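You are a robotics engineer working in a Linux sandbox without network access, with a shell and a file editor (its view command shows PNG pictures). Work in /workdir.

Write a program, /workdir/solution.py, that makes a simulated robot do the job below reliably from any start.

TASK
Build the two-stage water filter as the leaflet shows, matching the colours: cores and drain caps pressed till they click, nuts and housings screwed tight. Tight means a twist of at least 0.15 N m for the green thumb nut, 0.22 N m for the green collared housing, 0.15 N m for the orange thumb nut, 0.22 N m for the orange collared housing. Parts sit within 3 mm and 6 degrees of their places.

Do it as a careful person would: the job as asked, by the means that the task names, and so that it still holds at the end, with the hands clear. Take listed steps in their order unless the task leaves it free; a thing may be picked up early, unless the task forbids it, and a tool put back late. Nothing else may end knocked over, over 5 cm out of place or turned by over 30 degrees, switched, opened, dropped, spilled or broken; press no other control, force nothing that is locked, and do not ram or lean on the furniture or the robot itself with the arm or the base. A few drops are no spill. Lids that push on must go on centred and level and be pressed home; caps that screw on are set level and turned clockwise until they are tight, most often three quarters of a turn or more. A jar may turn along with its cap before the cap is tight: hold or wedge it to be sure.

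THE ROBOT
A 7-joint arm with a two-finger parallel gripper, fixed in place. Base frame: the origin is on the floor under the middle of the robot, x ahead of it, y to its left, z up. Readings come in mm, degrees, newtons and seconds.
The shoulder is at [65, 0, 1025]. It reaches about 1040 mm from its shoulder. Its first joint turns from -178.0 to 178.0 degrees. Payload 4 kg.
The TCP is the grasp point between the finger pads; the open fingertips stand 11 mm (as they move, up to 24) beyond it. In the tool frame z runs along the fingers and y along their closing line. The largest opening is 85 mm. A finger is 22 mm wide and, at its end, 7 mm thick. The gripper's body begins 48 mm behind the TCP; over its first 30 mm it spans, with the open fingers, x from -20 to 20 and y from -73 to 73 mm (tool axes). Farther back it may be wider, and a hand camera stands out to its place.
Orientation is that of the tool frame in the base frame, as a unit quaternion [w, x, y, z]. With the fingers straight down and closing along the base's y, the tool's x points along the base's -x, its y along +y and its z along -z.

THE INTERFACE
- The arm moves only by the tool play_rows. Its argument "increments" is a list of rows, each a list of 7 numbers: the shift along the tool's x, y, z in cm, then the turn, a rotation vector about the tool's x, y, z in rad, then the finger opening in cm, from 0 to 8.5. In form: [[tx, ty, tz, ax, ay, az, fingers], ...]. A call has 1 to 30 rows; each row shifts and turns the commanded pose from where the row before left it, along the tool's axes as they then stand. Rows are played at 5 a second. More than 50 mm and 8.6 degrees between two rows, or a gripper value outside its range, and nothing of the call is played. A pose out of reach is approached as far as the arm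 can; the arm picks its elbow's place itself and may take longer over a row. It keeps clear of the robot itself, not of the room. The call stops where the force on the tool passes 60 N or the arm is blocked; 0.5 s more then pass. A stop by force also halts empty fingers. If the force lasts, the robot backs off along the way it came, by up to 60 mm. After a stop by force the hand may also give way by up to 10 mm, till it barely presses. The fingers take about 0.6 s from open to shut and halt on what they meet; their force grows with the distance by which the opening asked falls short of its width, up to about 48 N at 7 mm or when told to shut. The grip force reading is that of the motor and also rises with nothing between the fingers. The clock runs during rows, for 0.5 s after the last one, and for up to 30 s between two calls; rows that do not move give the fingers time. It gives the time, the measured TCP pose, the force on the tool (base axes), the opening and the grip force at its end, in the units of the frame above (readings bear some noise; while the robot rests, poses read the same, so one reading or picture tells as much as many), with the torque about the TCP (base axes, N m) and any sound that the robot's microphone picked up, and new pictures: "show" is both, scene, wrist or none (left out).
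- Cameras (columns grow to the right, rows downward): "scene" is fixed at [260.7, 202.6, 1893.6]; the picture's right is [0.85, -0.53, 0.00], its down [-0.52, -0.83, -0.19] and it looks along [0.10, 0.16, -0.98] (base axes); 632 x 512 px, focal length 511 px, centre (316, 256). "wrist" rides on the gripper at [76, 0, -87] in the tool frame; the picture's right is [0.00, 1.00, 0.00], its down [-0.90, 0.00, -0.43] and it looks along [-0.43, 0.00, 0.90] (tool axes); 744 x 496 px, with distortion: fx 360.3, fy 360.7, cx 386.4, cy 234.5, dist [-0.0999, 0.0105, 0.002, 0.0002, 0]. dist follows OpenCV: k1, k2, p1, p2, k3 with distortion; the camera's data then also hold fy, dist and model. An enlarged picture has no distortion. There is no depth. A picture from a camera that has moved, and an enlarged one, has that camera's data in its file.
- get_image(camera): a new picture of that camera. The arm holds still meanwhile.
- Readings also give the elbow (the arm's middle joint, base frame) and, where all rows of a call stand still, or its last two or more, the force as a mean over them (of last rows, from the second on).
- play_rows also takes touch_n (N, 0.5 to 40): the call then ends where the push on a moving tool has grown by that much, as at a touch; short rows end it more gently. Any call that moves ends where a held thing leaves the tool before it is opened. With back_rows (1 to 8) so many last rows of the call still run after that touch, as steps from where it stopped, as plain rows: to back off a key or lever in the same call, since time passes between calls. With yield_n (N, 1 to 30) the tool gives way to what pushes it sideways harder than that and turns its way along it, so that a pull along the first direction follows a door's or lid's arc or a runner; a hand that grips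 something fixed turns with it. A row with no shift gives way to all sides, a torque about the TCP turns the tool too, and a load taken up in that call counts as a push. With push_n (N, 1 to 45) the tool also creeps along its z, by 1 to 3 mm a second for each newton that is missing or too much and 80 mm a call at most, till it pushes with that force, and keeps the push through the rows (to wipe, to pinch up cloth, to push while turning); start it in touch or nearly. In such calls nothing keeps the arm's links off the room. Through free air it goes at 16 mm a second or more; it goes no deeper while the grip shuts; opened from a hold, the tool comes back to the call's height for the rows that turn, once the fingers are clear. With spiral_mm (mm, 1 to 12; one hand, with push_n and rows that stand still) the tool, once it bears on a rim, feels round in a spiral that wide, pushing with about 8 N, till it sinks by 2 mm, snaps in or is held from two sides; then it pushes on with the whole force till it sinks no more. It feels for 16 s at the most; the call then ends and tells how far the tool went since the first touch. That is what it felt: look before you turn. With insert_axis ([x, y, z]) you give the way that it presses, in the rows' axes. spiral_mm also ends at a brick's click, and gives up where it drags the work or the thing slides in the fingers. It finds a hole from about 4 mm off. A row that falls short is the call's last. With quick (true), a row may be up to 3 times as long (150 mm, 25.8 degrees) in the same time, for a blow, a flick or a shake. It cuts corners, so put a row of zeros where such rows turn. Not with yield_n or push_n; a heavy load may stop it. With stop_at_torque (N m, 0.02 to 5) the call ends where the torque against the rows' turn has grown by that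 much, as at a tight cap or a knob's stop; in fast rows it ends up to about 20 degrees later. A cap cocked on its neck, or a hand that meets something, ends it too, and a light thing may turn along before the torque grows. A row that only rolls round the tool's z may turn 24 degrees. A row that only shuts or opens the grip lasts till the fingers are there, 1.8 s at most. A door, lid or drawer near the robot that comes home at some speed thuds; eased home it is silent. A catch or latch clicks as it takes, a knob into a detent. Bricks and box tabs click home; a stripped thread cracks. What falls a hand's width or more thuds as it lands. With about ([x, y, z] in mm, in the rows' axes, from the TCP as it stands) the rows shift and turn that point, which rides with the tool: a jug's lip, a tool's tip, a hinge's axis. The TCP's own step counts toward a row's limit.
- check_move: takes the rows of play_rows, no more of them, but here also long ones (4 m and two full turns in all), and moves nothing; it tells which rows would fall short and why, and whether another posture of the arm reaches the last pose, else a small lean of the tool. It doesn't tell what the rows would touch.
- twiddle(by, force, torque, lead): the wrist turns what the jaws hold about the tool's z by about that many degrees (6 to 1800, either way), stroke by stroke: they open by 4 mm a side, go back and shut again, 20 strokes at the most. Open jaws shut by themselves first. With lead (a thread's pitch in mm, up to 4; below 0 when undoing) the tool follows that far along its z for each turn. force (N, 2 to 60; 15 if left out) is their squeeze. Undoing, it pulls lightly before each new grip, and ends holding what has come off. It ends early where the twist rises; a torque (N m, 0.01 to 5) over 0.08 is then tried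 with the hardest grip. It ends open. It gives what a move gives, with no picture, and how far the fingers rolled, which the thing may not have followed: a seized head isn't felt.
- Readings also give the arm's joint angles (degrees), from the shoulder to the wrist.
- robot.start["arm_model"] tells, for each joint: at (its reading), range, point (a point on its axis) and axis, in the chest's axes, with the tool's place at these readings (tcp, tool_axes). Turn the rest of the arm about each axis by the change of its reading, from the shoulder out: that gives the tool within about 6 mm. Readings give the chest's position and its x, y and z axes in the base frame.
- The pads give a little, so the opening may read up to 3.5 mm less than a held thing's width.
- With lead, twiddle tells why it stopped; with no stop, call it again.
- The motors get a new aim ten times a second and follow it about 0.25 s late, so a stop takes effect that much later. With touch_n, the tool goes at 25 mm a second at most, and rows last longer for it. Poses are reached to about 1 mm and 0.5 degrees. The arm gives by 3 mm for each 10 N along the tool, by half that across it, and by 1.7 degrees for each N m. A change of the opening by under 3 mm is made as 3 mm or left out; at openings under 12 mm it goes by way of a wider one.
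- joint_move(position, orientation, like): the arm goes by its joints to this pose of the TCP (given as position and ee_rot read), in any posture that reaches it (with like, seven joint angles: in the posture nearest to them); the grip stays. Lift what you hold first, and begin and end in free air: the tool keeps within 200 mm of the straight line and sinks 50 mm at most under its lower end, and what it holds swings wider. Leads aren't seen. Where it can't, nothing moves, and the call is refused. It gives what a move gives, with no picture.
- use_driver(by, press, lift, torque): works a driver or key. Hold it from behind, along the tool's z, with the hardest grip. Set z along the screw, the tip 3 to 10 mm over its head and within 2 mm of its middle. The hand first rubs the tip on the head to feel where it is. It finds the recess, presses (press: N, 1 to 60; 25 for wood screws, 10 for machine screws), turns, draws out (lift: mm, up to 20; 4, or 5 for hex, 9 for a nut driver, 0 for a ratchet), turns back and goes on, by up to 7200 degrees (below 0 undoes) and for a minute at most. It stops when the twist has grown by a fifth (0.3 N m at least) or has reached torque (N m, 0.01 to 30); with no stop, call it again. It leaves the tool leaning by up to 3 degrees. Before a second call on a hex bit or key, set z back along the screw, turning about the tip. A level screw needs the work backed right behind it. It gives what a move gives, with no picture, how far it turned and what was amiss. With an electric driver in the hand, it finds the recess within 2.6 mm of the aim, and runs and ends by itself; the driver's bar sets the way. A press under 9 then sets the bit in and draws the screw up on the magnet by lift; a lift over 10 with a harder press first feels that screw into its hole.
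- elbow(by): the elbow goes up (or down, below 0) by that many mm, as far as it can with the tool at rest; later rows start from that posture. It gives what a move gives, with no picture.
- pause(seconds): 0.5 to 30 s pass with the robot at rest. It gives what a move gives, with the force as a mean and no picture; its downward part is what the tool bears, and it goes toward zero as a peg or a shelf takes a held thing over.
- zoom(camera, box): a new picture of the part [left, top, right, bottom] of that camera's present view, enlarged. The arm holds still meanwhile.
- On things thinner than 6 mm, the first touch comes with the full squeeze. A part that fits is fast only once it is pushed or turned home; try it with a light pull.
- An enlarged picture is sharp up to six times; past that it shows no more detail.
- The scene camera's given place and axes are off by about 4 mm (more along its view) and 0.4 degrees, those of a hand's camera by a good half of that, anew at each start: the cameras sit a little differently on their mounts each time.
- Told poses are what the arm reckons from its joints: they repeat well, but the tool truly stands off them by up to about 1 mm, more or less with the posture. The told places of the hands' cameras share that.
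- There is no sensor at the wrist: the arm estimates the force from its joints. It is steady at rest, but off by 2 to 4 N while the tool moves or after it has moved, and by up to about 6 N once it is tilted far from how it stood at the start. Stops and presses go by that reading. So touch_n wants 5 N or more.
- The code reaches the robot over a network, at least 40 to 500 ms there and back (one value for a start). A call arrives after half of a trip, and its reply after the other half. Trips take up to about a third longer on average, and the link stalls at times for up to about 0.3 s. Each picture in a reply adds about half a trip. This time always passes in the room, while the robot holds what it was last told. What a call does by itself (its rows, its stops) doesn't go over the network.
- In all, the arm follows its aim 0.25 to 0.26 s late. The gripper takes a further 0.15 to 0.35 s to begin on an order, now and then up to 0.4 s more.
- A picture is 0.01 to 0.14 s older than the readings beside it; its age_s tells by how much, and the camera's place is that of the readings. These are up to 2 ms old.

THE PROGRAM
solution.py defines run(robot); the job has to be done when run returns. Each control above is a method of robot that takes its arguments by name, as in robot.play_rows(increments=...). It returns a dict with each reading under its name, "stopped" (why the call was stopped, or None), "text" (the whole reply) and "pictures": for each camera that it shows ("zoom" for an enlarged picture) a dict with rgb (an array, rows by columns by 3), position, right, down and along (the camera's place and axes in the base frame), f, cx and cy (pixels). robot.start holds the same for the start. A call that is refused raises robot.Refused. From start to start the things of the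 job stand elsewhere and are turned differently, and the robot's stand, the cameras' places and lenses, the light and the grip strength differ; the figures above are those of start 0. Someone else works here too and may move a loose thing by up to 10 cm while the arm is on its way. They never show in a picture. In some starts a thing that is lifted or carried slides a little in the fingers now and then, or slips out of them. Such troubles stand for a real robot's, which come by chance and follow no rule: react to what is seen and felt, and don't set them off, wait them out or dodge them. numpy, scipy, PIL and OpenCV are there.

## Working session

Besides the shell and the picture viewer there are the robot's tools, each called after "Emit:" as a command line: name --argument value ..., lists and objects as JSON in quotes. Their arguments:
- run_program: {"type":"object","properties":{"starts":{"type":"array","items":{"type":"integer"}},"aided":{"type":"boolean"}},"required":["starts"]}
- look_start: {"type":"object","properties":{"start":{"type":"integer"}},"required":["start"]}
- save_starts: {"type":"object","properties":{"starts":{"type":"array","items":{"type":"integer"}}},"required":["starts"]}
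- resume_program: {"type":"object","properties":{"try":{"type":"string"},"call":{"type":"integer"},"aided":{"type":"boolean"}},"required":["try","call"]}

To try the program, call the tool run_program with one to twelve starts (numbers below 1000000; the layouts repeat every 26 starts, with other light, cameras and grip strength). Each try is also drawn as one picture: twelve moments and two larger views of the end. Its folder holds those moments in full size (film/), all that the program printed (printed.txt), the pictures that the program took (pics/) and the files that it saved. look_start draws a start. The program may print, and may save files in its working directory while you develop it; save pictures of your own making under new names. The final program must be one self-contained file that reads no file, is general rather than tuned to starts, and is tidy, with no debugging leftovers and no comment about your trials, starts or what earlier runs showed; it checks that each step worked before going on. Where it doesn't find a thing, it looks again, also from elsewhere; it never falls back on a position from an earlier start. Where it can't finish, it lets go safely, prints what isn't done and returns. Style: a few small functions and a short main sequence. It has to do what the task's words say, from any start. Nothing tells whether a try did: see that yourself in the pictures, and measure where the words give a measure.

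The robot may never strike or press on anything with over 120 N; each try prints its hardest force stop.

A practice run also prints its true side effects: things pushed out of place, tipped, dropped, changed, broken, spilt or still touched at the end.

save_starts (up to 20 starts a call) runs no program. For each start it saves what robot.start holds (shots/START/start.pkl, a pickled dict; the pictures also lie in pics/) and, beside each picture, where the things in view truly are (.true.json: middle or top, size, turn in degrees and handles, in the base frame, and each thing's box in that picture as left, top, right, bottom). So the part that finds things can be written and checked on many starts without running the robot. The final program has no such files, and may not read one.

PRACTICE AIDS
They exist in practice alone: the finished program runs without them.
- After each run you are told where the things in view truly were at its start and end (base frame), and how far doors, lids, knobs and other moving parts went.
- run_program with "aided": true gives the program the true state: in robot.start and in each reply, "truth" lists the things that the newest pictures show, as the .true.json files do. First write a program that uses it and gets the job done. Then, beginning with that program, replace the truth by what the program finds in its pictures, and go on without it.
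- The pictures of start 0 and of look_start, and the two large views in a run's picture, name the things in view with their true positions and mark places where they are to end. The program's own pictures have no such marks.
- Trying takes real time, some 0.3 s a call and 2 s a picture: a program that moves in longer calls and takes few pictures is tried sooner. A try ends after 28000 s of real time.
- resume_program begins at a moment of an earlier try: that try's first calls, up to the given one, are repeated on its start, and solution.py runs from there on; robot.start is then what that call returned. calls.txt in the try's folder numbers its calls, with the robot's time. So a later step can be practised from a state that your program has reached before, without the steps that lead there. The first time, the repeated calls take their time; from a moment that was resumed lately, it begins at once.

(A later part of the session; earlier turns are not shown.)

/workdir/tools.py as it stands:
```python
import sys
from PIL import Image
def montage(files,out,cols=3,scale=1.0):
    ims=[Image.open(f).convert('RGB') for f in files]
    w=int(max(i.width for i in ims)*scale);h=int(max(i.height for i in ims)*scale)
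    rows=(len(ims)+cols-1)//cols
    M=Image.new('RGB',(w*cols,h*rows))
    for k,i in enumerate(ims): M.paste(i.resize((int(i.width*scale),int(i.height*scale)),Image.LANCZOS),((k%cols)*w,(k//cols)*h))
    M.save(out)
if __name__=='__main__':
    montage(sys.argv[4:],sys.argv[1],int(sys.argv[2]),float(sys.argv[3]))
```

Emit:
run_program --starts '[59,78,56,53,87,88,89,90,104,105,106,107]'

```text
start 59: the program ran to its end; ended at 1870 s after 583 calls; force stops 0; side effects: none; picture: runs/051_start59/film.png
truly, at the start (base frame, mm): housing seal middle [471.0, 253.0, 760.0], turned -41.0 degrees; white felt pad middle [16.0, 734.0, 745.0], turned 47.0 degrees; black carbon disc middle [48.0, 613.0, 745.0], turned -4.0 degrees; white felt pad middle [119.0, 583.0, 745.0], turned -11.0 degrees; black carbon disc middle [204.0, 801.0, 745.0], turned -98.0 degrees; white felt pad middle [277.0, 509.0, 745.0], turned 101.0 degrees; housing seal middle [540.0, 193.0, 760.0], turned -41.0 degrees; yellow strainer disc middle [240.0, 587.0, 744.0], turned 147.0 degrees; blue softener ring middle [361.0, 235.0, 746.0], turned -117.0 degrees; blue softener ring middle [187.0, 336.0, 746.0], turned -120.0 degrees; blue softener ring middle [344.0, 742.0, 746.0], turned 5.0 degrees; yellow strainer disc middle [173.0, 646.0, 744.0], turned 159.0 degrees; green core tube middle [742.0, 252.0, 753.0], turned 42.0 degrees; green thumb nut middle [256.0, 295.0, 745.0], turned 179.0 degrees; green collared housing middle [638.0, 141.0, 768.0], turned 141.0 degrees; red drain cap middle [151.0, 524.0, 747.0], turned -15.0 degrees
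truly, at the end (base frame, mm): housing seal middle [416.0, 341.0, 786.0], turned -44.0 degrees; white felt pad middle [340.0, 416.0, 848.0], turned 51.0 degrees; black carbon disc middle [341.0, 417.0, 818.0], turned -5.0 degrees; white felt pad middle [340.0, 416.0, 808.0], turned -11.0 degrees; black carbon disc middle [341.0, 416.0, 838.0], turned -100.0 degrees; white felt pad middle [341.0, 416.0, 828.0], turned 96.0 degrees; housing seal middle [341.0, 416.0, 786.0], turned -44.0 degrees; yellow strainer disc middle [415.0, 341.0, 849.0], turned 147.0 degrees; blue softener ring middle [416.0, 342.0, 828.0], turned -118.0 degrees; blue softener ring middle [417.0, 341.0, 817.0], turned -120.0 degrees; blue softener ring middle [415.0, 340.0, 839.0], turned -3.0 degrees; green core tube middle [341.0, 416.0, 827.0], turned 52.0 degrees; green thumb nut middle [341.0, 416.0, 858.0], turned 5.0 degrees; green collared housing middle [341.0, 416.0, 837.0], turned -23.0 degrees; red drain cap middle [341.0, 416.0, 884.0], turned -16.0 degrees; orange thumb nut middle [416.0, 341.0, 858.0], turned -90.0 degrees
The filter is built.

start 78: the program ran to its end; ended at 1641 s after 568 calls; force stops 0; side effects: none; picture: runs/051_start78/film.png
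truly, at the start (base frame, mm): housing seal middle [605.0, 243.0, 760.0], turned -39.0 degrees; white felt pad middle [243.0, 544.0, 745.0], turned 120.0 degrees; black carbon disc middle [223.0, 736.0, 745.0], turned -144.0 degrees; white felt pad middle [219.0, 644.0, 745.0], turned 17.0 degrees; black carbon disc middle [186.0, 502.0, 745.0], turned 137.0 degrees; white felt pad middle [255.0, 398.0, 745.0], turned -39.0 degrees; housing seal middle [677.0, 185.0, 760.0], turned -39.0 degrees; yellow strainer disc middle [70.0, 609.0, 744.0], turned -139.0 degrees; blue softener ring middle [88.0, 697.0, 746.0], turned 117.0 degrees; blue softener ring middle [319.0, 726.0, 746.0], turned -118.0 degrees; blue softener ring middle [390.0, 567.0, 746.0], turned -130.0 degrees; yellow strainer disc middle [427.0, 620.0, 744.0], turned -119.0 degrees; green core tube middle [338.0, 336.0, 752.0], turned 160.0 degrees; green thumb nut middle [471.0, 536.0, 745.0], turned -48.0 degrees; green collared housing middle [787.0, 122.0, 768.0], turned -3.0 degrees; red drain cap middle [768.0, 353.0, 747.0], turned -109.0 degrees
truly, at the end (base frame, mm): housing seal middle [448.0, 451.0, 786.0], turned -44.0 degrees; white felt pad middle [447.0, 451.0, 828.0], turned 114.0 degrees; black carbon disc middle [448.0, 451.0, 838.0], turned -144.0 degrees; white felt pad middle [447.0, 451.0, 848.0], turned 17.0 degrees; black carbon disc middle [447.0, 451.0, 818.0], turned 138.0 degrees; white felt pad middle [446.0, 452.0, 808.0], turned -30.0 degrees; housing seal middle [522.0, 376.0, 786.0], turned -42.0 degrees; yellow strainer disc middle [521.0, 376.0, 807.0], turned -140.0 degrees; blue softener ring middle [521.0, 376.0, 828.0], turned 114.0 degrees; blue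 softener ring middle [521.0, 376.0, 839.0], turned -121.0 degrees; blue softener ring middle [521.0, 376.0, 817.0], turned -132.0 degrees; yellow strainer disc middle [522.0, 376.0, 849.0], turned -120.0 degrees; green core tube middle [447.0, 451.0, 827.0], turned -98.0 degrees; green thumb nut middle [447.0, 451.0, 858.0], turned -157.0 degrees; green collared housing middle [447.0, 451.0, 837.0], turned 173.0 degrees; red drain cap middle [522.0, 376.0, 884.0], turned -116.0 degrees
The filter is built.

start 56: the program ran to its end; ended at 1905 s after 584 calls; force stops 0; side effects: none; picture: runs/051_start56/film.png
truly, at the start (base frame, mm): housing seal middle [405.0, 245.0, 760.0], turned -54.0 degrees; white felt pad middle [138.0, 676.0, 745.0], turned 114.0 degrees; black carbon disc middle [244.0, 550.0, 745.0], turned 38.0 degrees; white felt pad middle [88.0, 403.0, 745.0], turned 75.0 degrees; black carbon disc middle [73.0, 735.0, 745.0], turned -174.0 degrees; white felt pad middle [-71.0, 640.0, 745.0], turned -62.0 degrees; housing seal middle [459.0, 170.0, 760.0], turned -54.0 degrees; yellow strainer disc middle [341.0, 573.0, 744.0], turned -154.0 degrees; blue softener ring middle [274.0, 282.0, 746.0], turned -153.0 degrees; blue softener ring middle [56.0, 650.0, 746.0], turned 79.0 degrees; blue softener ring middle [170.0, 608.0, 746.0], turned -49.0 degrees; yellow strainer disc middle [33.0, 528.0, 744.0], turned -10.0 degrees; green core tube middle [556.0, 97.0, 752.0], turned -87.0 degrees; green thumb nut middle [132.0, 449.0, 745.0], turned 142.0 degrees; green collared housing middle [646.0, 367.0, 768.0], turned 17.0 degrees; red drain cap middle [463.0, 499.0, 747.0], turned -55.0 degrees
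truly, at the end (base frame, mm): housing seal middle [306.0, 452.0, 786.0], turned -58.0 degrees; white felt pad middle [306.0, 452.0, 848.0], turned 114.0 degrees; black carbon disc middle [305.0, 452.0, 818.0], turned 38.0 degrees; white felt pad middle [305.0, 452.0, 828.0], turned 75.0 degrees; black carbon disc middle [306.0, 452.0, 838.0], turned -174.0 degrees; white felt pad middle [305.0, 452.0, 808.0], turned -60.0 degrees; housing seal middle [380.0, 376.0, 786.0], turned -57.0 degrees; yellow strainer disc middle [380.0, 376.0, 849.0], turned -155.0 degrees; blue softener ring middle [380.0, 376.0, 839.0], turned -165.0 degrees; blue softener ring middle [380.0, 376.0, 817.0], turned 78.0 degrees; blue softener ring middle [380.0, 376.0, 828.0], turned -52.0 degrees; green core tube middle [305.0, 451.0, 827.0], turned -167.0 degrees; green thumb nut middle [305.0, 451.0, 858.0], turned 13.0 degrees; green collared housing middle [305.0, 451.0, 837.0], turned -177.0 degrees; red drain cap middle [380.0, 376.0, 884.0], turned -55.0 degrees; orange core tube middle [380.0, 376.0, 827.0], turned -147.0 degrees
The filter is built.

start 53: the program ran to its end; ended at 1781 s after 629 calls; force stops 0; side effects: none; picture: runs/051_start53/film.png
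truly, at the start (base frame, mm): housing seal middle [557.0, 153.0, 760.0], turned -47.0 degrees; white felt pad middle [492.0, 379.0, 745.0], turned 146.0 degrees; black carbon disc middle [360.0, 511.0, 745.0], turned -56.0 degrees; white felt pad middle [337.0, 439.0, 745.0], turned -99.0 degrees; black carbon disc middle [282.0, 605.0, 745.0], turned 69.0 degrees; white felt pad middle [203.0, 535.0, 745.0], turned 177.0 degrees; housing seal middle [619.0, 85.0, 760.0], turned -47.0 degrees; yellow strainer disc middle [80.0, 581.0, 744.0], turned -27.0 degrees; blue softener ring middle [353.0, 164.0, 746.0], turned 92.0 degrees; blue softener ring middle [257.0, 472.0, 746.0], turned -128.0 degrees; blue softener ring middle [253.0, 366.0, 746.0], turned 3.0 degrees; yellow strainer disc middle [384.0, 245.0, 744.0], turned -1.0 degrees; green core tube middle [728.0, 227.0, 752.0], turned -44.0 degrees; green thumb nut middle [430.0, 457.0, 745.0], turned 0.0 degrees; green collared housing middle [465.0, 47.0, 768.0], turned -141.0 degrees; red drain cap middle [424.0, 186.0, 747.0], turned -37.0 degrees
truly, at the end (base frame, mm): housing seal middle [487.0, 271.0, 786.0], turned 72.0 degrees; white felt pad middle [411.0, 345.0, 808.0], turned 150.0 degrees; black carbon disc middle [412.0, 345.0, 818.0], turned -57.0 degrees; white felt pad middle [412.0, 346.0, 828.0], turned -100.0 degrees; black carbon disc middle [412.0, 346.0, 838.0], turned 69.0 degrees; white felt pad middle [412.0, 346.0, 848.0], turned 178.0 degrees; housing seal middle [412.0, 346.0, 786.0], turned -50.0 degrees; yellow strainer disc middle [486.0, 271.0, 849.0], turned -68.0 degrees; blue softener ring middle [486.0, 271.0, 839.0], turned 91.0 degrees; blue softener ring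 middle [487.0, 271.0, 828.0], turned -128.0 degrees; blue softener ring middle [486.0, 271.0, 817.0], turned 4.0 degrees; green core tube middle [412.0, 345.0, 827.0], turned 180.0 degrees; green thumb nut middle [412.0, 345.0, 858.0], turned -130.0 degrees; green collared housing middle [412.0, 345.0, 837.0], turned 115.0 degrees; red drain cap middle [486.0, 270.0, 884.0], turned -37.0 degrees; orange thumb nut middle [486.0, 270.0, 858.0], turned -103.0 degrees
Trouble with the black seal of the orange stage: the black seal slipped from the fingers.
Trouble with the yellow disc of the orange stage: the arm stopped in row 16: the held thing left the tool.
The filter is built.

start 87: the program ran to its end; ended at 877 s after 323 calls; force stops 0; side effects: none; picture: runs/051_start87/film.png
truly, at the start (base frame, mm): housing seal middle [511.0, 253.0, 760.0], turned -45.0 degrees; white felt pad middle [397.0, 568.0, 745.0], turned -70.0 degrees; black carbon disc middle [423.0, 737.0, 745.0], turned 28.0 degrees; white felt pad middle [487.0, 545.0, 745.0], turned 165.0 degrees; black carbon disc middle [161.0, 755.0, 745.0], turned -54.0 degrees; white felt pad middle [215.0, 424.0, 745.0], turned 61.0 degrees; housing seal middle [576.0, 188.0, 760.0], turned -45.0 degrees; yellow strainer disc middle [250.0, 478.0, 744.0], turned -139.0 degrees; blue softener ring middle [182.0, 548.0, 746.0], turned -154.0 degrees; blue softener ring middle [298.0, 353.0, 746.0], turned -144.0 degrees; blue softener ring middle [587.0, 425.0, 746.0], turned -135.0 degrees; yellow strainer disc middle [39.0, 682.0, 744.0], turned 162.0 degrees; green core tube middle [422.0, 183.0, 752.0], turned -41.0 degrees; green thumb nut middle [256.0, 720.0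, 745.0], turned -21.0 degrees; green collared housing middle [672.0, 352.0, 768.0], turned -148.0 degrees; red drain cap middle [526.0, 151.0, 747.0], turned -37.0 degrees
truly, at the end (base frame, mm): housing seal middle [376.0, 452.0, 786.0], turned -48.0 degrees; white felt pad middle [397.0, 568.0, 745.0], turned -70.0 degrees; black carbon disc middle [423.0, 737.0, 745.0], turned 28.0 degrees; white felt pad middle [487.0, 545.0, 745.0], turned 165.0 degrees; black carbon disc middle [161.0, 755.0, 745.0], turned -54.0 degrees; white felt pad middle [215.0, 424.0, 745.0], turned 61.0 degrees; housing seal middle [451.0, 376.0, 786.0], turned -55.0 degrees; yellow strainer disc middle [250.0, 478.0, 744.0], turned -139.0 degrees; blue softener ring middle [182.0, 548.0, 746.0], turned -154.0 degrees; blue softener ring middle [298.0, 353.0, 746.0], turned -144.0 degrees; blue softener ring middle [587.0, 425.0, 746.0], turned -135.0 degrees; yellow strainer disc middle [39.0, 682.0, 744.0], turned 162.0 degrees; green core tube middle [376.0, 451.0, 827.0], turned -161.0 degrees; green thumb nut middle [256.0, 720.0, 745.0], turned -21.0 degrees; green collared housing middle [672.0, 352.0, 768.0], turned -148.0 degrees; red drain cap middle [526.0, 151.0, 747.0], turned -37.0 degrees
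Trouble with the green core of the green stage: the green core is not in its seat.
Trouble with the green core of the green stage: the missing green core is nowhere to be seen.
Trouble with the green core of the green stage: the green core is not in its seat.
Trouble with the green core of the green stage: the missing green core is nowhere to be seen.
Trouble with the green core of the green stage: the green core is not in its seat.
Trouble with the green core of the green stage: the green core does not click home.
Trouble with the green core of the green stage: the missing green core is nowhere to be seen.
Trouble with the green core of the green stage: the green core is not in its seat.
Stopped: the green core of the green stage could not be fitted. Not done:
  the green core of the green stage
  the orange core of the orange stage
  the white disc of the green stage
  the yellow disc of the orange stage
  the black disc of the green stage
  the blue disc of the orange stage
  the white disc of the green stage
  the blue disc of the orange stage
  the black disc of the green stage
  the blue disc of the orange stage
  the white disc of the green stage
  the yellow disc of the orange stage
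  the green nut of the green stage
  the orange nut of the orange stage
  the green housing of the green stage
  the orange housing of the orange stage
  the red cap of the green stage
  the red cap of the orange stage

start 88: the program ran to its end; ended at 1716 s after 584 calls; force stops 0; side effects: none; picture: runs/051_start88/film.png
truly, at the start (base frame, mm): housing seal middle [481.0, 20.0, 760.0], turned -96.0 degrees; white felt pad middle [684.0, 220.0, 745.0], turned -128.0 degrees; black carbon disc middle [624.0, 456.0, 745.0], turned 108.0 degrees; white felt pad middle [470.0, 506.0, 745.0], turned -144.0 degrees; black carbon disc middle [580.0, 566.0, 745.0], turned 12.0 degrees; white felt pad middle [394.0, 48.0, 745.0], turned 60.0 degrees; housing seal middle [472.0, -72.0, 760.0], turned -96.0 degrees; yellow strainer disc middle [388.0, 537.0, 744.0], turned 174.0 degrees; blue softener ring middle [444.0, 573.0, 746.0], turned -3.0 degrees; blue softener ring middle [716.0, 489.0, 746.0], turned 4.0 degrees; blue softener ring middle [683.0, 350.0, 746.0], turned 133.0 degrees; yellow strainer disc middle [556.0, 360.0, 744.0], turned -158.0 degrees; green core tube middle [662.0, 67.0, 752.0], turned -151.0 degrees; green thumb nut middle [670.0, 148.0, 745.0], turned 17.0 degrees; green collared housing middle [372.0, -140.0, 768.0], turned 96.0 degrees; red drain cap middle [439.0, 181.0, 747.0], turned -74.0 degrees
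truly, at the end (base frame, mm): housing seal middle [536.0, 147.0, 786.0], turned -100.0 degrees; white felt pad middle [535.0, 253.0, 828.0], turned -120.0 degrees; black carbon disc middle [536.0, 254.0, 818.0], turned 108.0 degrees; white felt pad middle [535.0, 254.0, 808.0], turned -143.0 degrees; black carbon disc middle [536.0, 254.0, 838.0], turned 10.0 degrees; white felt pad middle [535.0, 253.0, 848.0], turned 55.0 degrees; housing seal middle [536.0, 253.0, 786.0], turned -100.0 degrees; blue softener ring middle [535.0, 148.0, 817.0], turned -4.0 degrees; blue softener ring middle [536.0, 148.0, 839.0], turned 4.0 degrees; blue softener ring middle [535.0, 147.0, 828.0], turned 132.0 degrees; yellow strainer disc middle [535.0, 147.0, 849.0], turned -160.0 degrees; green core tube middle [535.0, 253.0, 827.0], turned 137.0 degrees; green thumb nut middle [535.0, 253.0, 858.0], turned -101.0 degrees; green collared housing middle [535.0, 253.0, 837.0], turned 84.0 degrees; red drain cap middle [535.0, 147.0, 884.0], turned -75.0 degrees; orange thumb nut middle [535.0, 147.0, 858.0], turned 91.0 degrees
The filter is built.

start 89: the program ran to its end; ended at 1692 s after 594 calls; force stops 0; side effects: none; picture: runs/051_start89/film.png
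truly, at the start (base frame, mm): housing seal middle [420.0, 311.0, 760.0], turned -47.0 degrees; white felt pad middle [248.0, 425.0, 745.0], turned 97.0 degrees; black carbon disc middle [330.0, 635.0, 745.0], turned -63.0 degrees; white felt pad middle [202.0, 787.0, 745.0], turned 89.0 degrees; black carbon disc middle [119.0, 520.0, 745.0], turned -23.0 degrees; white felt pad middle [39.0, 701.0, 745.0], turned -105.0 degrees; housing seal middle [483.0, 243.0, 760.0], turned -47.0 degrees; yellow strainer disc middle [224.0, 677.0, 744.0], turned -141.0 degrees; blue softener ring middle [158.0, 452.0, 746.0], turned -57.0 degrees; blue softener ring middle [-47.0, 715.0, 746.0], turned 54.0 degrees; blue softener ring middle [490.0, 522.0, 746.0], turned -15.0 degrees; yellow strainer disc middle [70.0, 581.0, 744.0], turned 64.0 degrees; green core tube middle [555.0, 427.0, 752.0], turned -87.0 degrees; green thumb nut middle [413.0, 529.0, 745.0], turned -143.0 degrees; green collared housing middle [611.0, 77.0, 768.0], turned 41.0 degrees; red drain cap middle [181.0, 596.0, 747.0], turned 152.0 degrees
truly, at the end (base frame, mm): housing seal middle [306.0, 521.0, 786.0], turned -55.0 degrees; white felt pad middle [306.0, 523.0, 828.0], turned 97.0 degrees; black carbon disc middle [305.0, 522.0, 838.0], turned -63.0 degrees; white felt pad middle [306.0, 522.0, 848.0], turned 90.0 degrees; black carbon disc middle [306.0, 523.0, 818.0], turned -24.0 degrees; white felt pad middle [306.0, 522.0, 808.0], turned -105.0 degrees; housing seal middle [381.0, 448.0, 786.0], turned 43.0 degrees; yellow strainer disc middle [381.0, 447.0, 849.0], turned -142.0 degrees; blue softener ring middle [380.0, 446.0, 817.0], turned -58.0 degrees; blue softener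 ring middle [381.0, 446.0, 839.0], turned 54.0 degrees; blue softener ring middle [380.0, 447.0, 828.0], turned -16.0 degrees; yellow strainer disc middle [381.0, 446.0, 807.0], turned 64.0 degrees; green core tube middle [305.0, 522.0, 827.0], turned -166.0 degrees; green thumb nut middle [305.0, 522.0, 858.0], turned 143.0 degrees; green collared housing middle [305.0, 522.0, 837.0], turned -176.0 degrees; red drain cap middle [380.0, 447.0, 884.0], turned 152.0 degrees
The filter is built.

start 90: the program ran to its end; ended at 1798 s after 635 calls; force stops 0; side effects: none; picture: runs/051_start90/film.png
truly, at the start (base frame, mm): housing seal middle [687.0, 259.0, 760.0], turned -69.0 degrees; white felt pad middle [408.0, 663.0, 745.0], turned 66.0 degrees; black carbon disc middle [184.0, 636.0, 745.0], turned -84.0 degrees; white felt pad middle [456.0, 574.0, 745.0], turned -26.0 degrees; black carbon disc middle [115.0, 601.0, 745.0], turned -25.0 degrees; white felt pad middle [309.0, 308.0, 745.0], turned -90.0 degrees; housing seal middle [720.0, 173.0, 760.0], turned -69.0 degrees; yellow strainer disc middle [508.0, 512.0, 744.0], turned -22.0 degrees; blue softener ring middle [291.0, 470.0, 746.0], turned 126.0 degrees; blue softener ring middle [223.0, 522.0, 746.0], turned -96.0 degrees; blue softener ring middle [192.0, 409.0, 746.0], turned -78.0 degrees; yellow strainer disc middle [377.0, 483.0, 744.0], turned 26.0 degrees; green core tube middle [577.0, 453.0, 752.0], turned 168.0 degrees; green thumb nut middle [393.0, 265.0, 745.0], turned 99.0 degrees; green collared housing middle [747.0, -28.0, 768.0], turned -173.0 degrees; red drain cap middle [568.0, 105.0, 747.0], turned -85.0 degrees
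truly, at the end (base frame, mm): housing seal middle [522.0, 306.0, 786.0], turned -73.0 degrees; white felt pad middle [446.0, 380.0, 848.0], turned 63.0 degrees; black carbon disc middle [448.0, 380.0, 818.0], turned -85.0 degrees; white felt pad middle [447.0, 380.0, 828.0], turned -27.0 degrees; black carbon disc middle [447.0, 380.0, 838.0], turned -32.0 degrees; white felt pad middle [447.0, 380.0, 808.0], turned -94.0 degrees; housing seal middle [448.0, 380.0, 786.0], turned -69.0 degrees; blue softener ring middle [522.0, 305.0, 817.0], turned 125.0 degrees; blue softener ring middle [522.0, 305.0, 839.0], turned -97.0 degrees; blue softener ring middle [523.0, 305.0, 828.0], turned -75.0 degrees; yellow strainer disc middle [521.0, 305.0, 849.0], turned 26.0 degrees; green core tube middle [447.0, 380.0, 827.0], turned 135.0 degrees; green thumb nut middle [447.0, 380.0, 858.0], turned -4.0 degrees; green collared housing middle [447.0, 380.0, 837.0], turned 123.0 degrees; red drain cap middle [522.0, 305.0, 884.0], turned -87.0 degrees; orange thumb nut middle [522.0, 305.0, 858.0], turned -176.0 degrees
Trouble with the white disc of the green stage: the fingers missed the white disc.
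Trouble with the white disc of the green stage: the white disc slipped from the fingers.
Trouble with the orange housing of the orange stage: the orange housing cannot be made out in the fingers.
The filter is built.

start 104: the program ran to its end; ended at 1722 s after 584 calls; force stops 0; side effects: none; picture: runs/051_start104/film.png
truly, at the start (base frame, mm): housing seal middle [605.0, 243.0, 760.0], turned -39.0 degrees; white felt pad middle [243.0, 544.0, 745.0], turned 120.0 degrees; black carbon disc middle [223.0, 736.0, 745.0], turned -144.0 degrees; white felt pad middle [219.0, 644.0, 745.0], turned 17.0 degrees; black carbon disc middle [186.0, 502.0, 745.0], turned 137.0 degrees; white felt pad middle [255.0, 398.0, 745.0], turned -39.0 degrees; housing seal middle [677.0, 185.0, 760.0], turned -39.0 degrees; yellow strainer disc middle [70.0, 609.0, 744.0], turned -139.0 degrees; blue softener ring middle [88.0, 697.0, 746.0], turned 117.0 degrees; blue softener ring middle [319.0, 726.0, 746.0], turned -118.0 degrees; blue softener ring middle [390.0, 567.0, 746.0], turned -130.0 degrees; yellow strainer disc middle [427.0, 620.0, 744.0], turned -119.0 degrees; green core tube middle [338.0, 336.0, 752.0], turned 160.0 degrees; green thumb nut middle [471.0, 536.0, 745.0], turned -48.0 degrees; green collared housing middle [787.0, 122.0, 768.0], turned -3.0 degrees; red drain cap middle [768.0, 353.0, 747.0], turned -109.0 degrees
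truly, at the end (base frame, mm): housing seal middle [447.0, 452.0, 786.0], turned -37.0 degrees; white felt pad middle [446.0, 452.0, 828.0], turned 113.0 degrees; black carbon disc middle [448.0, 451.0, 838.0], turned -145.0 degrees; white felt pad middle [447.0, 451.0, 848.0], turned 16.0 degrees; black carbon disc middle [447.0, 451.0, 818.0], turned 138.0 degrees; white felt pad middle [446.0, 451.0, 808.0], turned -44.0 degrees; housing seal middle [522.0, 376.0, 786.0], turned -37.0 degrees; blue softener ring middle [522.0, 376.0, 828.0], turned 116.0 degrees; blue softener ring middle [522.0, 376.0, 839.0], turned -129.0 degrees; blue softener ring middle [522.0, 376.0, 817.0], turned -132.0 degrees; yellow strainer disc middle [521.0, 376.0, 849.0], turned -120.0 degrees; green core tube middle [447.0, 451.0, 827.0], turned -90.0 degrees; green thumb nut middle [447.0, 451.0, 858.0], turned -134.0 degrees; green collared housing middle [447.0, 451.0, 837.0], turned -66.0 degrees; red drain cap middle [522.0, 376.0, 884.0], turned -109.0 degrees; orange core tube middle [522.0, 376.0, 827.0], turned -74.0 degrees
Trouble with the green housing of the green stage: the arm stopped in row 30: the held thing left the tool.
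The filter is built.

start 105: the program ran to its end; ended at 1711 s after 593 calls; force stops 0; side effects: none; picture: runs/051_start105/film.png
truly, at the start (base frame, mm): housing seal middle [557.0, 153.0, 760.0], turned -47.0 degrees; white felt pad middle [492.0, 379.0, 745.0], turned 146.0 degrees; black carbon disc middle [360.0, 511.0, 745.0], turned -56.0 degrees; white felt pad middle [337.0, 439.0, 745.0], turned -99.0 degrees; black carbon disc middle [282.0, 605.0, 745.0], turned 69.0 degrees; white felt pad middle [203.0, 535.0, 745.0], turned 177.0 degrees; housing seal middle [619.0, 85.0, 760.0], turned -47.0 degrees; yellow strainer disc middle [80.0, 581.0, 744.0], turned -27.0 degrees; blue softener ring middle [353.0, 164.0, 746.0], turned 92.0 degrees; blue softener ring middle [257.0, 472.0, 746.0], turned -128.0 degrees; blue softener ring middle [253.0, 366.0, 746.0], turned 3.0 degrees; yellow strainer disc middle [384.0, 245.0, 744.0], turned -1.0 degrees; green core tube middle [728.0, 227.0, 752.0], turned -44.0 degrees; green thumb nut middle [430.0, 457.0, 745.0], turned 0.0 degrees; green collared housing middle [465.0, 47.0, 768.0], turned -141.0 degrees; red drain cap middle [424.0, 186.0, 747.0], turned -37.0 degrees
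truly, at the end (base frame, mm): housing seal middle [487.0, 270.0, 786.0], turned -46.0 degrees; white felt pad middle [411.0, 345.0, 808.0], turned 148.0 degrees; black carbon disc middle [411.0, 346.0, 818.0], turned -68.0 degrees; white felt pad middle [412.0, 346.0, 828.0], turned -104.0 degrees; black carbon disc middle [412.0, 346.0, 838.0], turned 70.0 degrees; white felt pad middle [411.0, 346.0, 848.0], turned 179.0 degrees; housing seal middle [412.0, 345.0, 786.0], turned 82.0 degrees; yellow strainer disc middle [486.0, 270.0, 849.0], turned -31.0 degrees; blue softener ring middle [487.0, 270.0, 839.0], turned 91.0 degrees; blue softener ring middle [486.0, 271.0, 828.0], turned -129.0 degrees; blue softener ring middle [486.0, 270.0, 817.0], turned 3.0 degrees; green core tube middle [412.0, 345.0, 827.0], turned 175.0 degrees; green thumb nut middle [412.0, 345.0, 858.0], turned -87.0 degrees; green collared housing middle [412.0, 345.0, 837.0], turned 116.0 degrees; red drain cap middle [486.0, 270.0, 884.0], turned -40.0 degrees; orange thumb nut middle [486.0, 270.0, 858.0], turned -105.0 degrees
The filter is built.

start 106: the program ran to its end; ended at 1742 s after 582 calls; force stops 0; side effects: none; picture: runs/051_start106/film.png
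truly, at the start (base frame, mm): housing seal middle [589.0, 184.0, 760.0], turned -47.0 degrees; white felt pad middle [331.0, 375.0, 745.0], turned 19.0 degrees; black carbon disc middle [124.0, 575.0, 745.0], turned 8.0 degrees; white felt pad middle [514.0, 476.0, 745.0], turned 43.0 degrees; black carbon disc middle [245.0, 515.0, 745.0], turned -147.0 degrees; white felt pad middle [225.0, 594.0, 745.0], turned -173.0 degrees; housing seal middle [651.0, 116.0, 760.0], turned -47.0 degrees; yellow strainer disc middle [228.0, 421.0, 744.0], turned -138.0 degrees; blue softener ring middle [87.0, 638.0, 746.0], turned 106.0 degrees; blue softener ring middle [350.0, 554.0, 746.0], turned -21.0 degrees; blue softener ring middle [183.0, 494.0, 746.0], turned 144.0 degrees; yellow strainer disc middle [440.0, 541.0, 744.0], turned 4.0 degrees; green core tube middle [444.0, 181.0, 752.0], turned -129.0 degrees; green thumb nut middle [544.0, 104.0, 745.0], turned -151.0 degrees; green collared housing middle [760.0, 253.0, 768.0], turned 29.0 degrees; red drain cap middle [671.0, 40.0, 747.0], turned -125.0 degrees
truly, at the end (base frame, mm): housing seal middle [447.0, 381.0, 786.0], turned -53.0 degrees; white felt pad middle [447.0, 381.0, 828.0], turned 14.0 degrees; black carbon disc middle [446.0, 381.0, 838.0], turned 12.0 degrees; white felt pad middle [446.0, 381.0, 808.0], turned 40.0 degrees; black carbon disc middle [447.0, 381.0, 818.0], turned -140.0 degrees; white felt pad middle [447.0, 381.0, 848.0], turned -169.0 degrees; housing seal middle [522.0, 307.0, 786.0], turned -53.0 degrees; yellow strainer disc middle [521.0, 305.0, 849.0], turned -137.0 degrees; blue softener ring middle [522.0, 306.0, 839.0], turned 105.0 degrees; blue softener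 ring middle [521.0, 306.0, 817.0], turned -25.0 degrees; blue softener ring middle [521.0, 306.0, 828.0], turned 141.0 degrees; green core tube middle [447.0, 380.0, 827.0], turned -108.0 degrees; green thumb nut middle [447.0, 380.0, 858.0], turned 71.0 degrees; green collared housing middle [447.0, 380.0, 837.0], turned 109.0 degrees; red drain cap middle [447.0, 380.0, 884.0], turned -126.0 degrees; orange core tube middle [522.0, 305.0, 827.0], turned -72.0 degrees
The filter is built.

start 107: the program ran to its end; ended at 1899 s after 642 calls; force stops 0; side effects: none; picture: runs/051_start107/film.png
truly, at the start (base frame, mm): housing seal middle [607.0, 219.0, 760.0], turned -47.0 degrees; white felt pad middle [66.0, 631.0, 745.0], turned -82.0 degrees; black carbon disc middle [294.0, 443.0, 745.0], turned 108.0 degrees; white felt pad middle [239.0, 680.0, 745.0], turned 150.0 degrees; black carbon disc middle [127.0, 675.0, 745.0], turned 58.0 degrees; white felt pad middle [235.0, 355.0, 745.0], turned 109.0 degrees; housing seal middle [670.0, 152.0, 760.0], turned -47.0 degrees; yellow strainer disc middle [389.0, 561.0, 744.0], turned 29.0 degrees; blue softener ring middle [304.0, 525.0, 746.0], turned -109.0 degrees; blue softener ring middle [176.0, 531.0, 746.0], turned -33.0 degrees; blue softener ring middle [335.0, 708.0, 746.0], turned 127.0 degrees; yellow strainer disc middle [517.0, 498.0, 744.0], turned 13.0 degrees; green core tube middle [562.0, 457.0, 752.0], turned 95.0 degrees; green thumb nut middle [303.0, 370.0, 745.0], turned -134.0 degrees; green collared housing middle [544.0, 98.0, 768.0], turned -96.0 degrees; red drain cap middle [477.0, 201.0, 747.0], turned -144.0 degrees
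truly, at the end (base frame, mm): housing seal middle [412.0, 416.0, 786.0], turned -55.0 degrees; white felt pad middle [412.0, 417.0, 848.0], turned -99.0 degrees; black carbon disc middle [412.0, 417.0, 818.0], turned 97.0 degrees; white felt pad middle [412.0, 416.0, 828.0], turned 152.0 degrees; black carbon disc middle [412.0, 416.0, 838.0], turned 63.0 degrees; white felt pad middle [411.0, 416.0, 808.0], turned 114.0 degrees; housing seal middle [487.0, 341.0, 786.0], turned -50.0 degrees; blue softener ring middle [487.0, 340.0, 817.0], turned -113.0 degrees; blue softener ring middle [487.0, 340.0, 828.0], turned -36.0 degrees; blue softener ring middle [487.0, 340.0, 839.0], turned 125.0 degrees; yellow strainer disc middle [487.0, 340.0, 849.0], turned -55.0 degrees; green core tube middle [412.0, 416.0, 827.0], turned -103.0 degrees; green thumb nut middle [412.0, 416.0, 858.0], turned 130.0 degrees; green collared housing middle [412.0, 416.0, 837.0], turned 114.0 degrees; red drain cap middle [412.0, 416.0, 884.0], turned -147.0 degrees; orange thumb nut middle [486.0, 341.0, 858.0], turned 121.0 degrees
Trouble with the yellow disc of the orange stage: the arm stopped in row 5: the held thing left the tool.
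Trouble with the orange housing of the orange stage: the orange housing does not screw down tight.
Trouble with the orange housing of the orange stage: the orange housing does not screw down tight.
The filter is built.
```

```bash
cd /workdir; W=150 ./L 051_start87 "## step 2" | grep -E "^##|^ [>!<]|^ (loc|fit|stage)|touch_n|push_n|click|snap" | head -90
```

```text
## step 2 the green core of the green stage
 > approach green core
 fit 35 green core [387.1 165.2 761.5] tilt 103.3 moved [-0. -0.1 0.3] 0.3deg share 0.95
 < approach merit 4.9 ylr [ 25.2 -36. -0. ] held [-35.1 0. 33.4] cpu 2.9
 > take
 130 p10 {'touch_n': 8} t 246.5 [430.4, 185.6, 768.2] gap 23.5 0.1 
 132 p6 {'touch_n': 20} t 249.6 [431.0, 185.8, 793.3] gap 12.0 48.7 
 < take merit 4.9 ylr [ 25.2 -35.7 -0.1] held [-34.9 0.1 33.4] cpu 0.0
 > deliver
 > in_hand
 fit 36 green core [375.3 448.3 819.7] tilt 0.8 moved [-1. -1.7 -0.6] 0.7deg share 0.95
 fit 37 green core [375.1 448.3 820.3] tilt 0.5 moved [-1.2 -1.7 0. ] 0.4deg share 0.95
 fit 38 green core [375.1 448.4 820.3] tilt 0.5 moved [-1.2 -1.6 -0. ] 0.4deg share 0.95
 < in_hand merit 4.9 ylr [-10.5 67.5 0.2] held [-35.7 1.9 33. ] cpu 0.3
 140 p4 {'touch_n': 7} t 264.6 [359.1, 454.1, 834.2] gap 12.0 48.5 
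 loc 39 green core [375.7 449.4 789.7] tilt 0.2 of 1 share 0.80
 loc 40 green core [376.3 450.1 795.7] tilt 1.9 of 9 share 0.83
 loc 41 green core [376.2 450. 795.6] tilt 2.0 of 9 share 0.84
 stage None
 > free_hand
 > take_stock
 loc 42 green core [376.3 449.9 791.1] tilt 0.5 of 1 share 0.81
 loc 43 green core [376.2 450. 791.6] tilt 0.5 of 9 share 0.81
 loc 44 green core [376. 450. 792.6] tilt 0.9 of 9 share 0.83
 stage None
 > approach green core
 > search green core
 > locate_stray
 loc 45 green core [337. 499.8 816.9] tilt 118.1 of 136 share 0.61
 > locate_stray
 loc 46 green core [377.8 461.5 798.2] tilt 114.6 of 136 share 0.58
 ! search the missing green core is nowhere to be seen
 ! approach the missing green core is nowhere to be seen
 > free_hand
 > take_stock
 loc 47 green core [376.4 449.8 790.7] tilt 0.3 of 1 share 0.88
 loc 48 green core [376.3 449.8 790.9] tilt 0.4 of 2 share 0.89
 loc 49 green core [376.4 449.8 790.7] tilt 0.3 of 9 share 0.89
 stage [0.2 0. 2.5] tilt 0.3 0.88
 loc 50 green core [376.3 450. 790.8] tilt 0.3 of 1 share 0.84
 loc 51 green core [376.4 449.9 790.3] tilt 0.3 of 9 share 0.83
 loc 52 green core [376.3 450. 791.2] tilt 0.4 of 9 share 0.83
 stage None
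 > free_hand
 > take_stock
 loc 53 green core [376.3 449.7 790.8] tilt 0.4 of 1 share 0.81
 loc 54 green core [376.4 449.6 790.1] tilt 0.2 of 9 share 0.81
 loc 55 green core [376.3 449.7 790.8] tilt 0.4 of 9 share 0.82
 stage None
 > approach green core
 > search green core
 > locate_stray
 loc 56 green core [336.7 500.1 817.5] tilt 117.5 of 136 share 0.60
 > locate_stray
 loc 57 green core [397.2 483.4 835.2] tilt 129.8 of 136 share 0.56
 ! search the missing green core is nowhere to be seen
 ! approach the missing green core is nowhere to be seen
 > free_hand
 > take_stock
 loc 58 green core [376.5 450. 790.6] tilt 0.3 of 1 share 0.89
 loc 59 green core [376.4 450.1 791.2] tilt 0.5 of 2 share 0.89
 loc 60 green core [376.5 450. 790.6] tilt 0.3 of 9 share 0.90
 stage [0.3 0.2 2.4] tilt 0.3 0.89
 loc 61 green core [376.1 449.8 790.9] tilt 0.3 of 1 share 0.83
 loc 62 green core [376. 449.9 791.5] tilt 0.5 of 9 share 0.84
 loc 63 green core [376. 449.8 791.2] tilt 0.4 of 9 share 0.84
 stage None
 > free_hand
 > take_stock
 loc 64 green core [375.9 450. 791.5] tilt 0.6 of 1 share 0.85
 loc 65 green core [376.1 449.8 790.4] tilt 0.3 of 9 share 0.85
 loc 66 green core [376. 449.9 790.9] tilt 0.4 of 9 share 0.86
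 stage [-0.2 0.2 3.3] tilt 0.6 0.85
 loc 67 green core [376.3 450. 791. ] tilt 0.4 of 1 share 0.85
 loc 68 green core [376. 450.3 796.3] tilt 2.2 of 9 share 0.88
 loc 69 green core [375.8 450.5 795. ] tilt 1.4 of 9 share 0.86
 stage [0.1 0.2 2.8] tilt 0.4 0.85
 257 p15 {'touch_n': 7} t 665.3 [376.6, 450.4, 828.6] gap 17.3 0.2 row 15: TOUCH 
 258 p9 {'push_n': 20} t 667.7 [376.9, 450.4, 827.9] gap 18.0 2.6 
 259 p9 {'push_n': 35} t 670.0 [376.7, 450.1, 826.8] gap 16.1 7.4 snap
 loc 70 green core [376.2 449.6 789.2] tilt 0.4 of 1 share 0.83
 loc 71 green core [376.2 449.6 789.2] tilt 0.4 of 9 share 0.83
 loc 72 green core [376.2 449.6 789.5] tilt 0.5 of 9 share 0.82
 stage None
 > free_hand
 > take_stock
 loc 73 green core [376.1 449.5 790. ] tilt 0.5 of 1 share 0.82
 loc 74 green core [376.2 449.4 789.1] tilt 0.3 of 9 share 0.82
 loc 75 green core [376.2 449.4 789.4] tilt 0.4 of 9 share 0.83
 stage None
```

```bash
cd /workdir && W=170 ./L 051_start107 "## step 17" "## step 18" | grep -E "^##|^ [>!<]|^ (loc|fit|stage)|touch_n|push_n|twid|rolled" | head -90
```

```text
## step 17 the orange housing of the orange stage
 > approach orange housing
 fit 147 orange housing [855.9 142.5 769.3] tilt 92.2 moved [0.2 0.4 0.6] 0.2deg share 1.00
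 < approach merit 5.6 ylr [61.3 42. -0. ] held [38.4 0. 38.3] cpu 1.5
 > take
 517 p10 {'touch_n': 8} t 1515.0 [829.6, 94.9, 772.4] gap 64.3 0.1 
 519 p6 {'touch_n': 20} t 1518.8 [830.3, 95.2, 797.5] gap 53.5 50.6 
 < take merit 5.6 ylr [61.2 42.1 0.3] held [38.2 0.3 38.9] cpu 0.0
 > deliver
 > in_hand
 fit 148 orange housing [485.4 337. 886.4] tilt 0.5 moved [ 0.3 -1.1 -0.2] 0.8deg share 0.96
 fit 149 orange housing [485.7 336.8 886.8] tilt 0.4 moved [ 0.6 -1.3 0.2] 0.4deg share 0.95
 fit 150 orange housing [485.7 336.8 886.8] tilt 0.4 moved [ 0.6 -1.3 0.2] 0.4deg share 0.94
 < in_hand merit 5.6 ylr [-30.2 -50.5 -0.3] held [38.8 1.2 38.4] cpu 0.2
 527 p16 {'touch_n': 7} t 1535.2 [490.9, 338.3, 849.1] gap 53.5 49.8 
 loc 151 orange housing [486.8 340. 792. ] tilt 1.4 of 1 share 0.95
 loc 152 orange housing [486.8 340. 792. ] tilt 1.4 of 9 share 0.95
 loc 153 orange housing [486.9 340.1 791.3] tilt 1.7 of 9 share 0.95
 stage [0.9 0.6 4.4] tilt 1.4 0.95
 535 p5 {'touch_n': 7} t 1553.5 [486.6, 339.8, 871.5] gap 64.8 0.0 
 536 twid 0 {'by': 720, 'torque': 0.55, 'lead': 2.0} t 1603.2 [486.6, 340.5, 868.9] gap 66.0 0.1 
 | fingers rolled: 720.0 | strokes: 5
 538 twid 0 {'by': 720, 'torque': 0.55, 'lead': 2.0} t 1646.4 [486.2, 340.3, 870.2] gap 66.7 0.0 the twist at the wrist rose to the torque asked for 
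 | fingers rolled: 366.0 | strokes: 5 | stopped: the twist at the wrist rose to the torque asked for
 540 twid 0 {'by': 720, 'torque': 0.55, 'lead': 2.0} t 1659.6 [486.9, 340.3, 870.4] gap 65.5 0.1 the twist at the wrist rose to the torque asked for 
 | fingers rolled: 0.0 | strokes: 2 | stopped: the twist at the wrist rose to the torque asked for
 loc 154 orange housing [486.5 339.2 787.9] tilt 0.3 of 1 share 0.92
 loc 155 orange housing [485.5 339.3 789.8] tilt 0.7 of 9 share 0.96
 loc 156 orange housing [480.7 342. 791. ] tilt 4.4 of 9 share 0.97
 stage [-5.2 2.7 3.4] tilt 4.4 0.97
 > free_hand
 > take_stock
 loc 157 orange housing [485.6 339.4 789.7] tilt 0.7 of 1 share 0.94
 loc 158 orange housing [485.6 339.4 789.7] tilt 0.7 of 9 share 0.94
 loc 159 orange housing [480.6 342.1 790.8] tilt 4.3 of 9 share 0.96
 stage [-0.3 0.1 2. ] tilt 0.7 0.94
 loc 160 orange housing [486.5 339.2 789.7] tilt 0.3 of 1 share 0.92
 loc 161 orange housing [481.3 341.8 794.8] tilt 5.0 of 9 share 0.95
 loc 162 orange housing [480.6 341.9 791.1] tilt 4.3 of 9 share 0.97
 stage [-5.3 2.6 3.5] tilt 4.3 0.97
 557 p5 {'touch_n': 7} t 1699.6 [486.3, 339.5, 870.7] gap 65.3 0.2 
 558 twid 0 {'by': 720, 'torque': 0.55, 'lead': 2.0} t 1711.1 [486.3, 339.9, 869.9] gap 65.5 0.0 the twist at the wrist rose to the torque asked for 
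 | fingers rolled: 0.0 | strokes: 2 | stopped: the twist at the wrist rose to the torque asked for
 560 twid 0 {'by': 720, 'torque': 0.55, 'lead': 2.0} t 1723.7 [486.6, 339.6, 870.8] gap 65.5 0.0 the twist at the wrist rose to the torque asked for 
 | fingers rolled: 0.0 | strokes: 2 | stopped: the twist at the wrist rose to the torque asked for
 loc 163 orange housing [486.4 339.4 787.9] tilt 0.5 of 1 share 0.93
 loc 164 orange housing [481.3 342.1 795.3] tilt 5.3 of 9 share 0.93
 loc 165 orange housing [480.6 342.2 792.3] tilt 4.6 of 9 share 0.97
 stage [-5.3 2.8 4.6] tilt 4.6 0.97
 > free_hand
 > take_stock
 loc 166 orange housing [486.6 339.3 790.1] tilt 0.2 of 1 share 0.95
 loc 167 orange housing [486.6 339.3 790.1] tilt 0.2 of 9 share 0.95
 loc 168 orange housing [480.5 342.2 791.4] tilt 4.5 of 9 share 0.98
 stage [-5.4 2.8 3.7] tilt 4.5 0.98
 loc 169 orange housing [486.6 339.4 790.1] tilt 0.3 of 1 share 0.92
 loc 170 orange housing [481.2 342. 794.7] tilt 5.0 of 9 share 0.93
 loc 171 orange housing [480.6 342.2 791.7] tilt 4.4 of 9 share 0.95
 stage [ 0.7 -0. 2.4] tilt 0.3 0.92
 576 p5 {'touch_n': 7} t 1763.0 [485.2, 339.4, 870.6] gap 65.3 0.1 
 577 twid 0 {'by': 720, 'torque': 0.55, 'lead': 2.0} t 1774.6 [486.0, 339.8, 870.5] gap 65.5 0.0 the twist at the wrist rose to the torque asked for 
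 | fingers rolled: 0.0 | strokes: 2 | stopped: the twist at the wrist rose to the torque asked for
 579 twid 0 {'by': 720, 'torque': 0.55, 'lead': 2.0} t 1787.4 [486.5, 339.2, 871.1] gap 65.5 0.1 the twist at the wrist rose to the torque asked for 
 | fingers rolled: 0.0 | strokes: 2 | stopped: the twist at the wrist rose to the torque asked for
 loc 172 orange housing [484.9 339.5 787.1] tilt 0.3 of 1 share 0.96
 loc 173 orange housing [484.9 339.5 787.1] tilt 0.3 of 9 share 0.96
 loc 174 orange housing [480.3 342.3 789.7] tilt 4.1 of 9 share 0.97
 stage [-1. 0.2 -0.6] tilt 0.3 0.96
## step 18 the red cap of the green stage
```

```bash
cd /workdir && ls -ld --time-style=full-iso runs/051_*/printed.txt | awk '{print $7,$9}'; python3 tools.py /tmp/m.png 3 0.75 runs/051_start87/fit_039.jpg runs/051_start87/fit_047.jpg runs/051_start87/fit_070.jpg runs/051_start107/fit_154.jpg runs/051_start107/fit_156.jpg runs/051_start107/fit_172.jpg; cat /tmp/lib.py
```

```text
06:46:53.787574741 runs/051_start104/printed.txt
06:49:14.571580679 runs/051_start105/printed.txt
06:49:00.035580066 runs/051_start106/printed.txt
06:49:31.411581389 runs/051_start107/printed.txt
06:50:30.011583861 runs/051_start53/printed.txt
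06:49:24.207581085 runs/051_start56/printed.txt
06:50:33.735584018 runs/051_start59/printed.txt
06:47:02.147575093 runs/051_start78/printed.txt
06:32:45.335538954 runs/051_start87/printed.txt
06:46:39.335574131 runs/051_start88/printed.txt
06:47:06.207575265 runs/051_start89/printed.txt
06:47:08.367575356 runs/051_start90/printed.txt
import glob,pickle,time,sys
for f in sorted(glob.glob('/workdir/src/*.py')): exec(open(f).read())
np.set_printoptions(suppress=True,linewidth=220,precision=1)
import json
def load(run,tag):
    d,mount,shoulder,cam,wide,_=pickle.load(open(f'{run}/state_{tag}.pkl','rb'))
    S=leaflet_steps(); K={k.name:k for k in LOOSE}; P=lambda L:[Part(K[n],p) for n,p in L]
    b=Bench(740); vars(b).update(d,loose=P(d['loose']),built={S[i]:Part(S[i].kind,p) for i,p in d['built'].items()})
    def view(f,gap=85):
        pic=json.load(open(f[:-4]+'.json')); pic={k:np.array(v) if isinstance(v,list) else v for k,v in pic.items()}; pic['rgb']=cv2.imread(f)[:,:,::-1].copy()
        return View(pic,mount,(View(pic).told@np.linalg.inv(cam),gap))
    return b,view
import re
def fits(run):
    """(number, kind, position, context, gap, file) for the fits after the survey"""
    L=open(run+'/log.txt').read().split('\n'); out=[]; ctx=''; gap=85; K={k.name:k for k in LOOSE}
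    for l in L:
        m=re.search(r' gap ([\d.]+)',l)
        if m: gap=float(m[1])
        if l.startswith(' > '): ctx=l.split()[1]
        if l.startswith(' < deliver') or l.startswith(' < in_hand'): ctx='after'
        m=re.match(r'\s+fit (\d+) (\w+ \w+) \[([^\]]*)\].*share ([\d.]+)',l)
        if m and m[2] in K: out.append([int(m[1]),K[m[2]],np.array(m[3].split(),float),ctx,gap,float(m[4])])
    Fs=sorted(glob.glob(run+'/pics/*zoom.png'),key=lambda f:int(f.split('/')[-1].split('_')[0]))
    return [o+[f] for o,f in zip(out[::-1],Fs[::-1])][::-1]
def checks(run):
    """the zoom pictures of sits calls: (fit number, step index, ctx, gap, result, file)"""
    L=open(run+'/log.txt').read().split('\n'); out=[]; ctx=''; gap=85; k=-1; rep=0; step=-1
    Fs=sorted(glob.glob(run+'/pics/*zoom.png'),key=lambda f:int(f.split('/')[-1].split('_')[0]))
    for i,l in enumerate(L):
        m=re.search(r' gap ([\d.]+)',l)
        if m: gap=float(m[1])
        if l.startswith('## step'): step=int(l.split()[2])
        if l.startswith(' > '): ctx=l.split()[1]; rep=0
        m=re.match(r'\s+fit (\d+) (\w+ \w+) ',l)
        if m:
            if m[2]=='orange boss' or (ctx=='in_hand' and rep in(1,2)): pass
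            else: k+=1
            rep+=1
            if L[i+1].startswith('   sits'): out.append((int(m[1]),step,ctx,gap,'True' in L[i+1],Fs[k]))
    assert k==len(Fs)-1,(run,k,len(Fs))
    return out
import os
def zooms(run):
    """log line index -> zoom file, matching each logged fit/loc group to the zoom call just before it"""
    calls=[l.split() for l in open(run+'/calls.txt')]
    zc=[int(c[0]) for c in calls if c[-1]=='zoom']
    Fs=sorted(glob.glob(run+'/pics/*zoom.png'),key=lambda f:int(os.path.basename(f).split('_')[0]))
    assert len(zc)==len(Fs),(run,len(zc),len(Fs))
    return dict(zip(zc,Fs))
```

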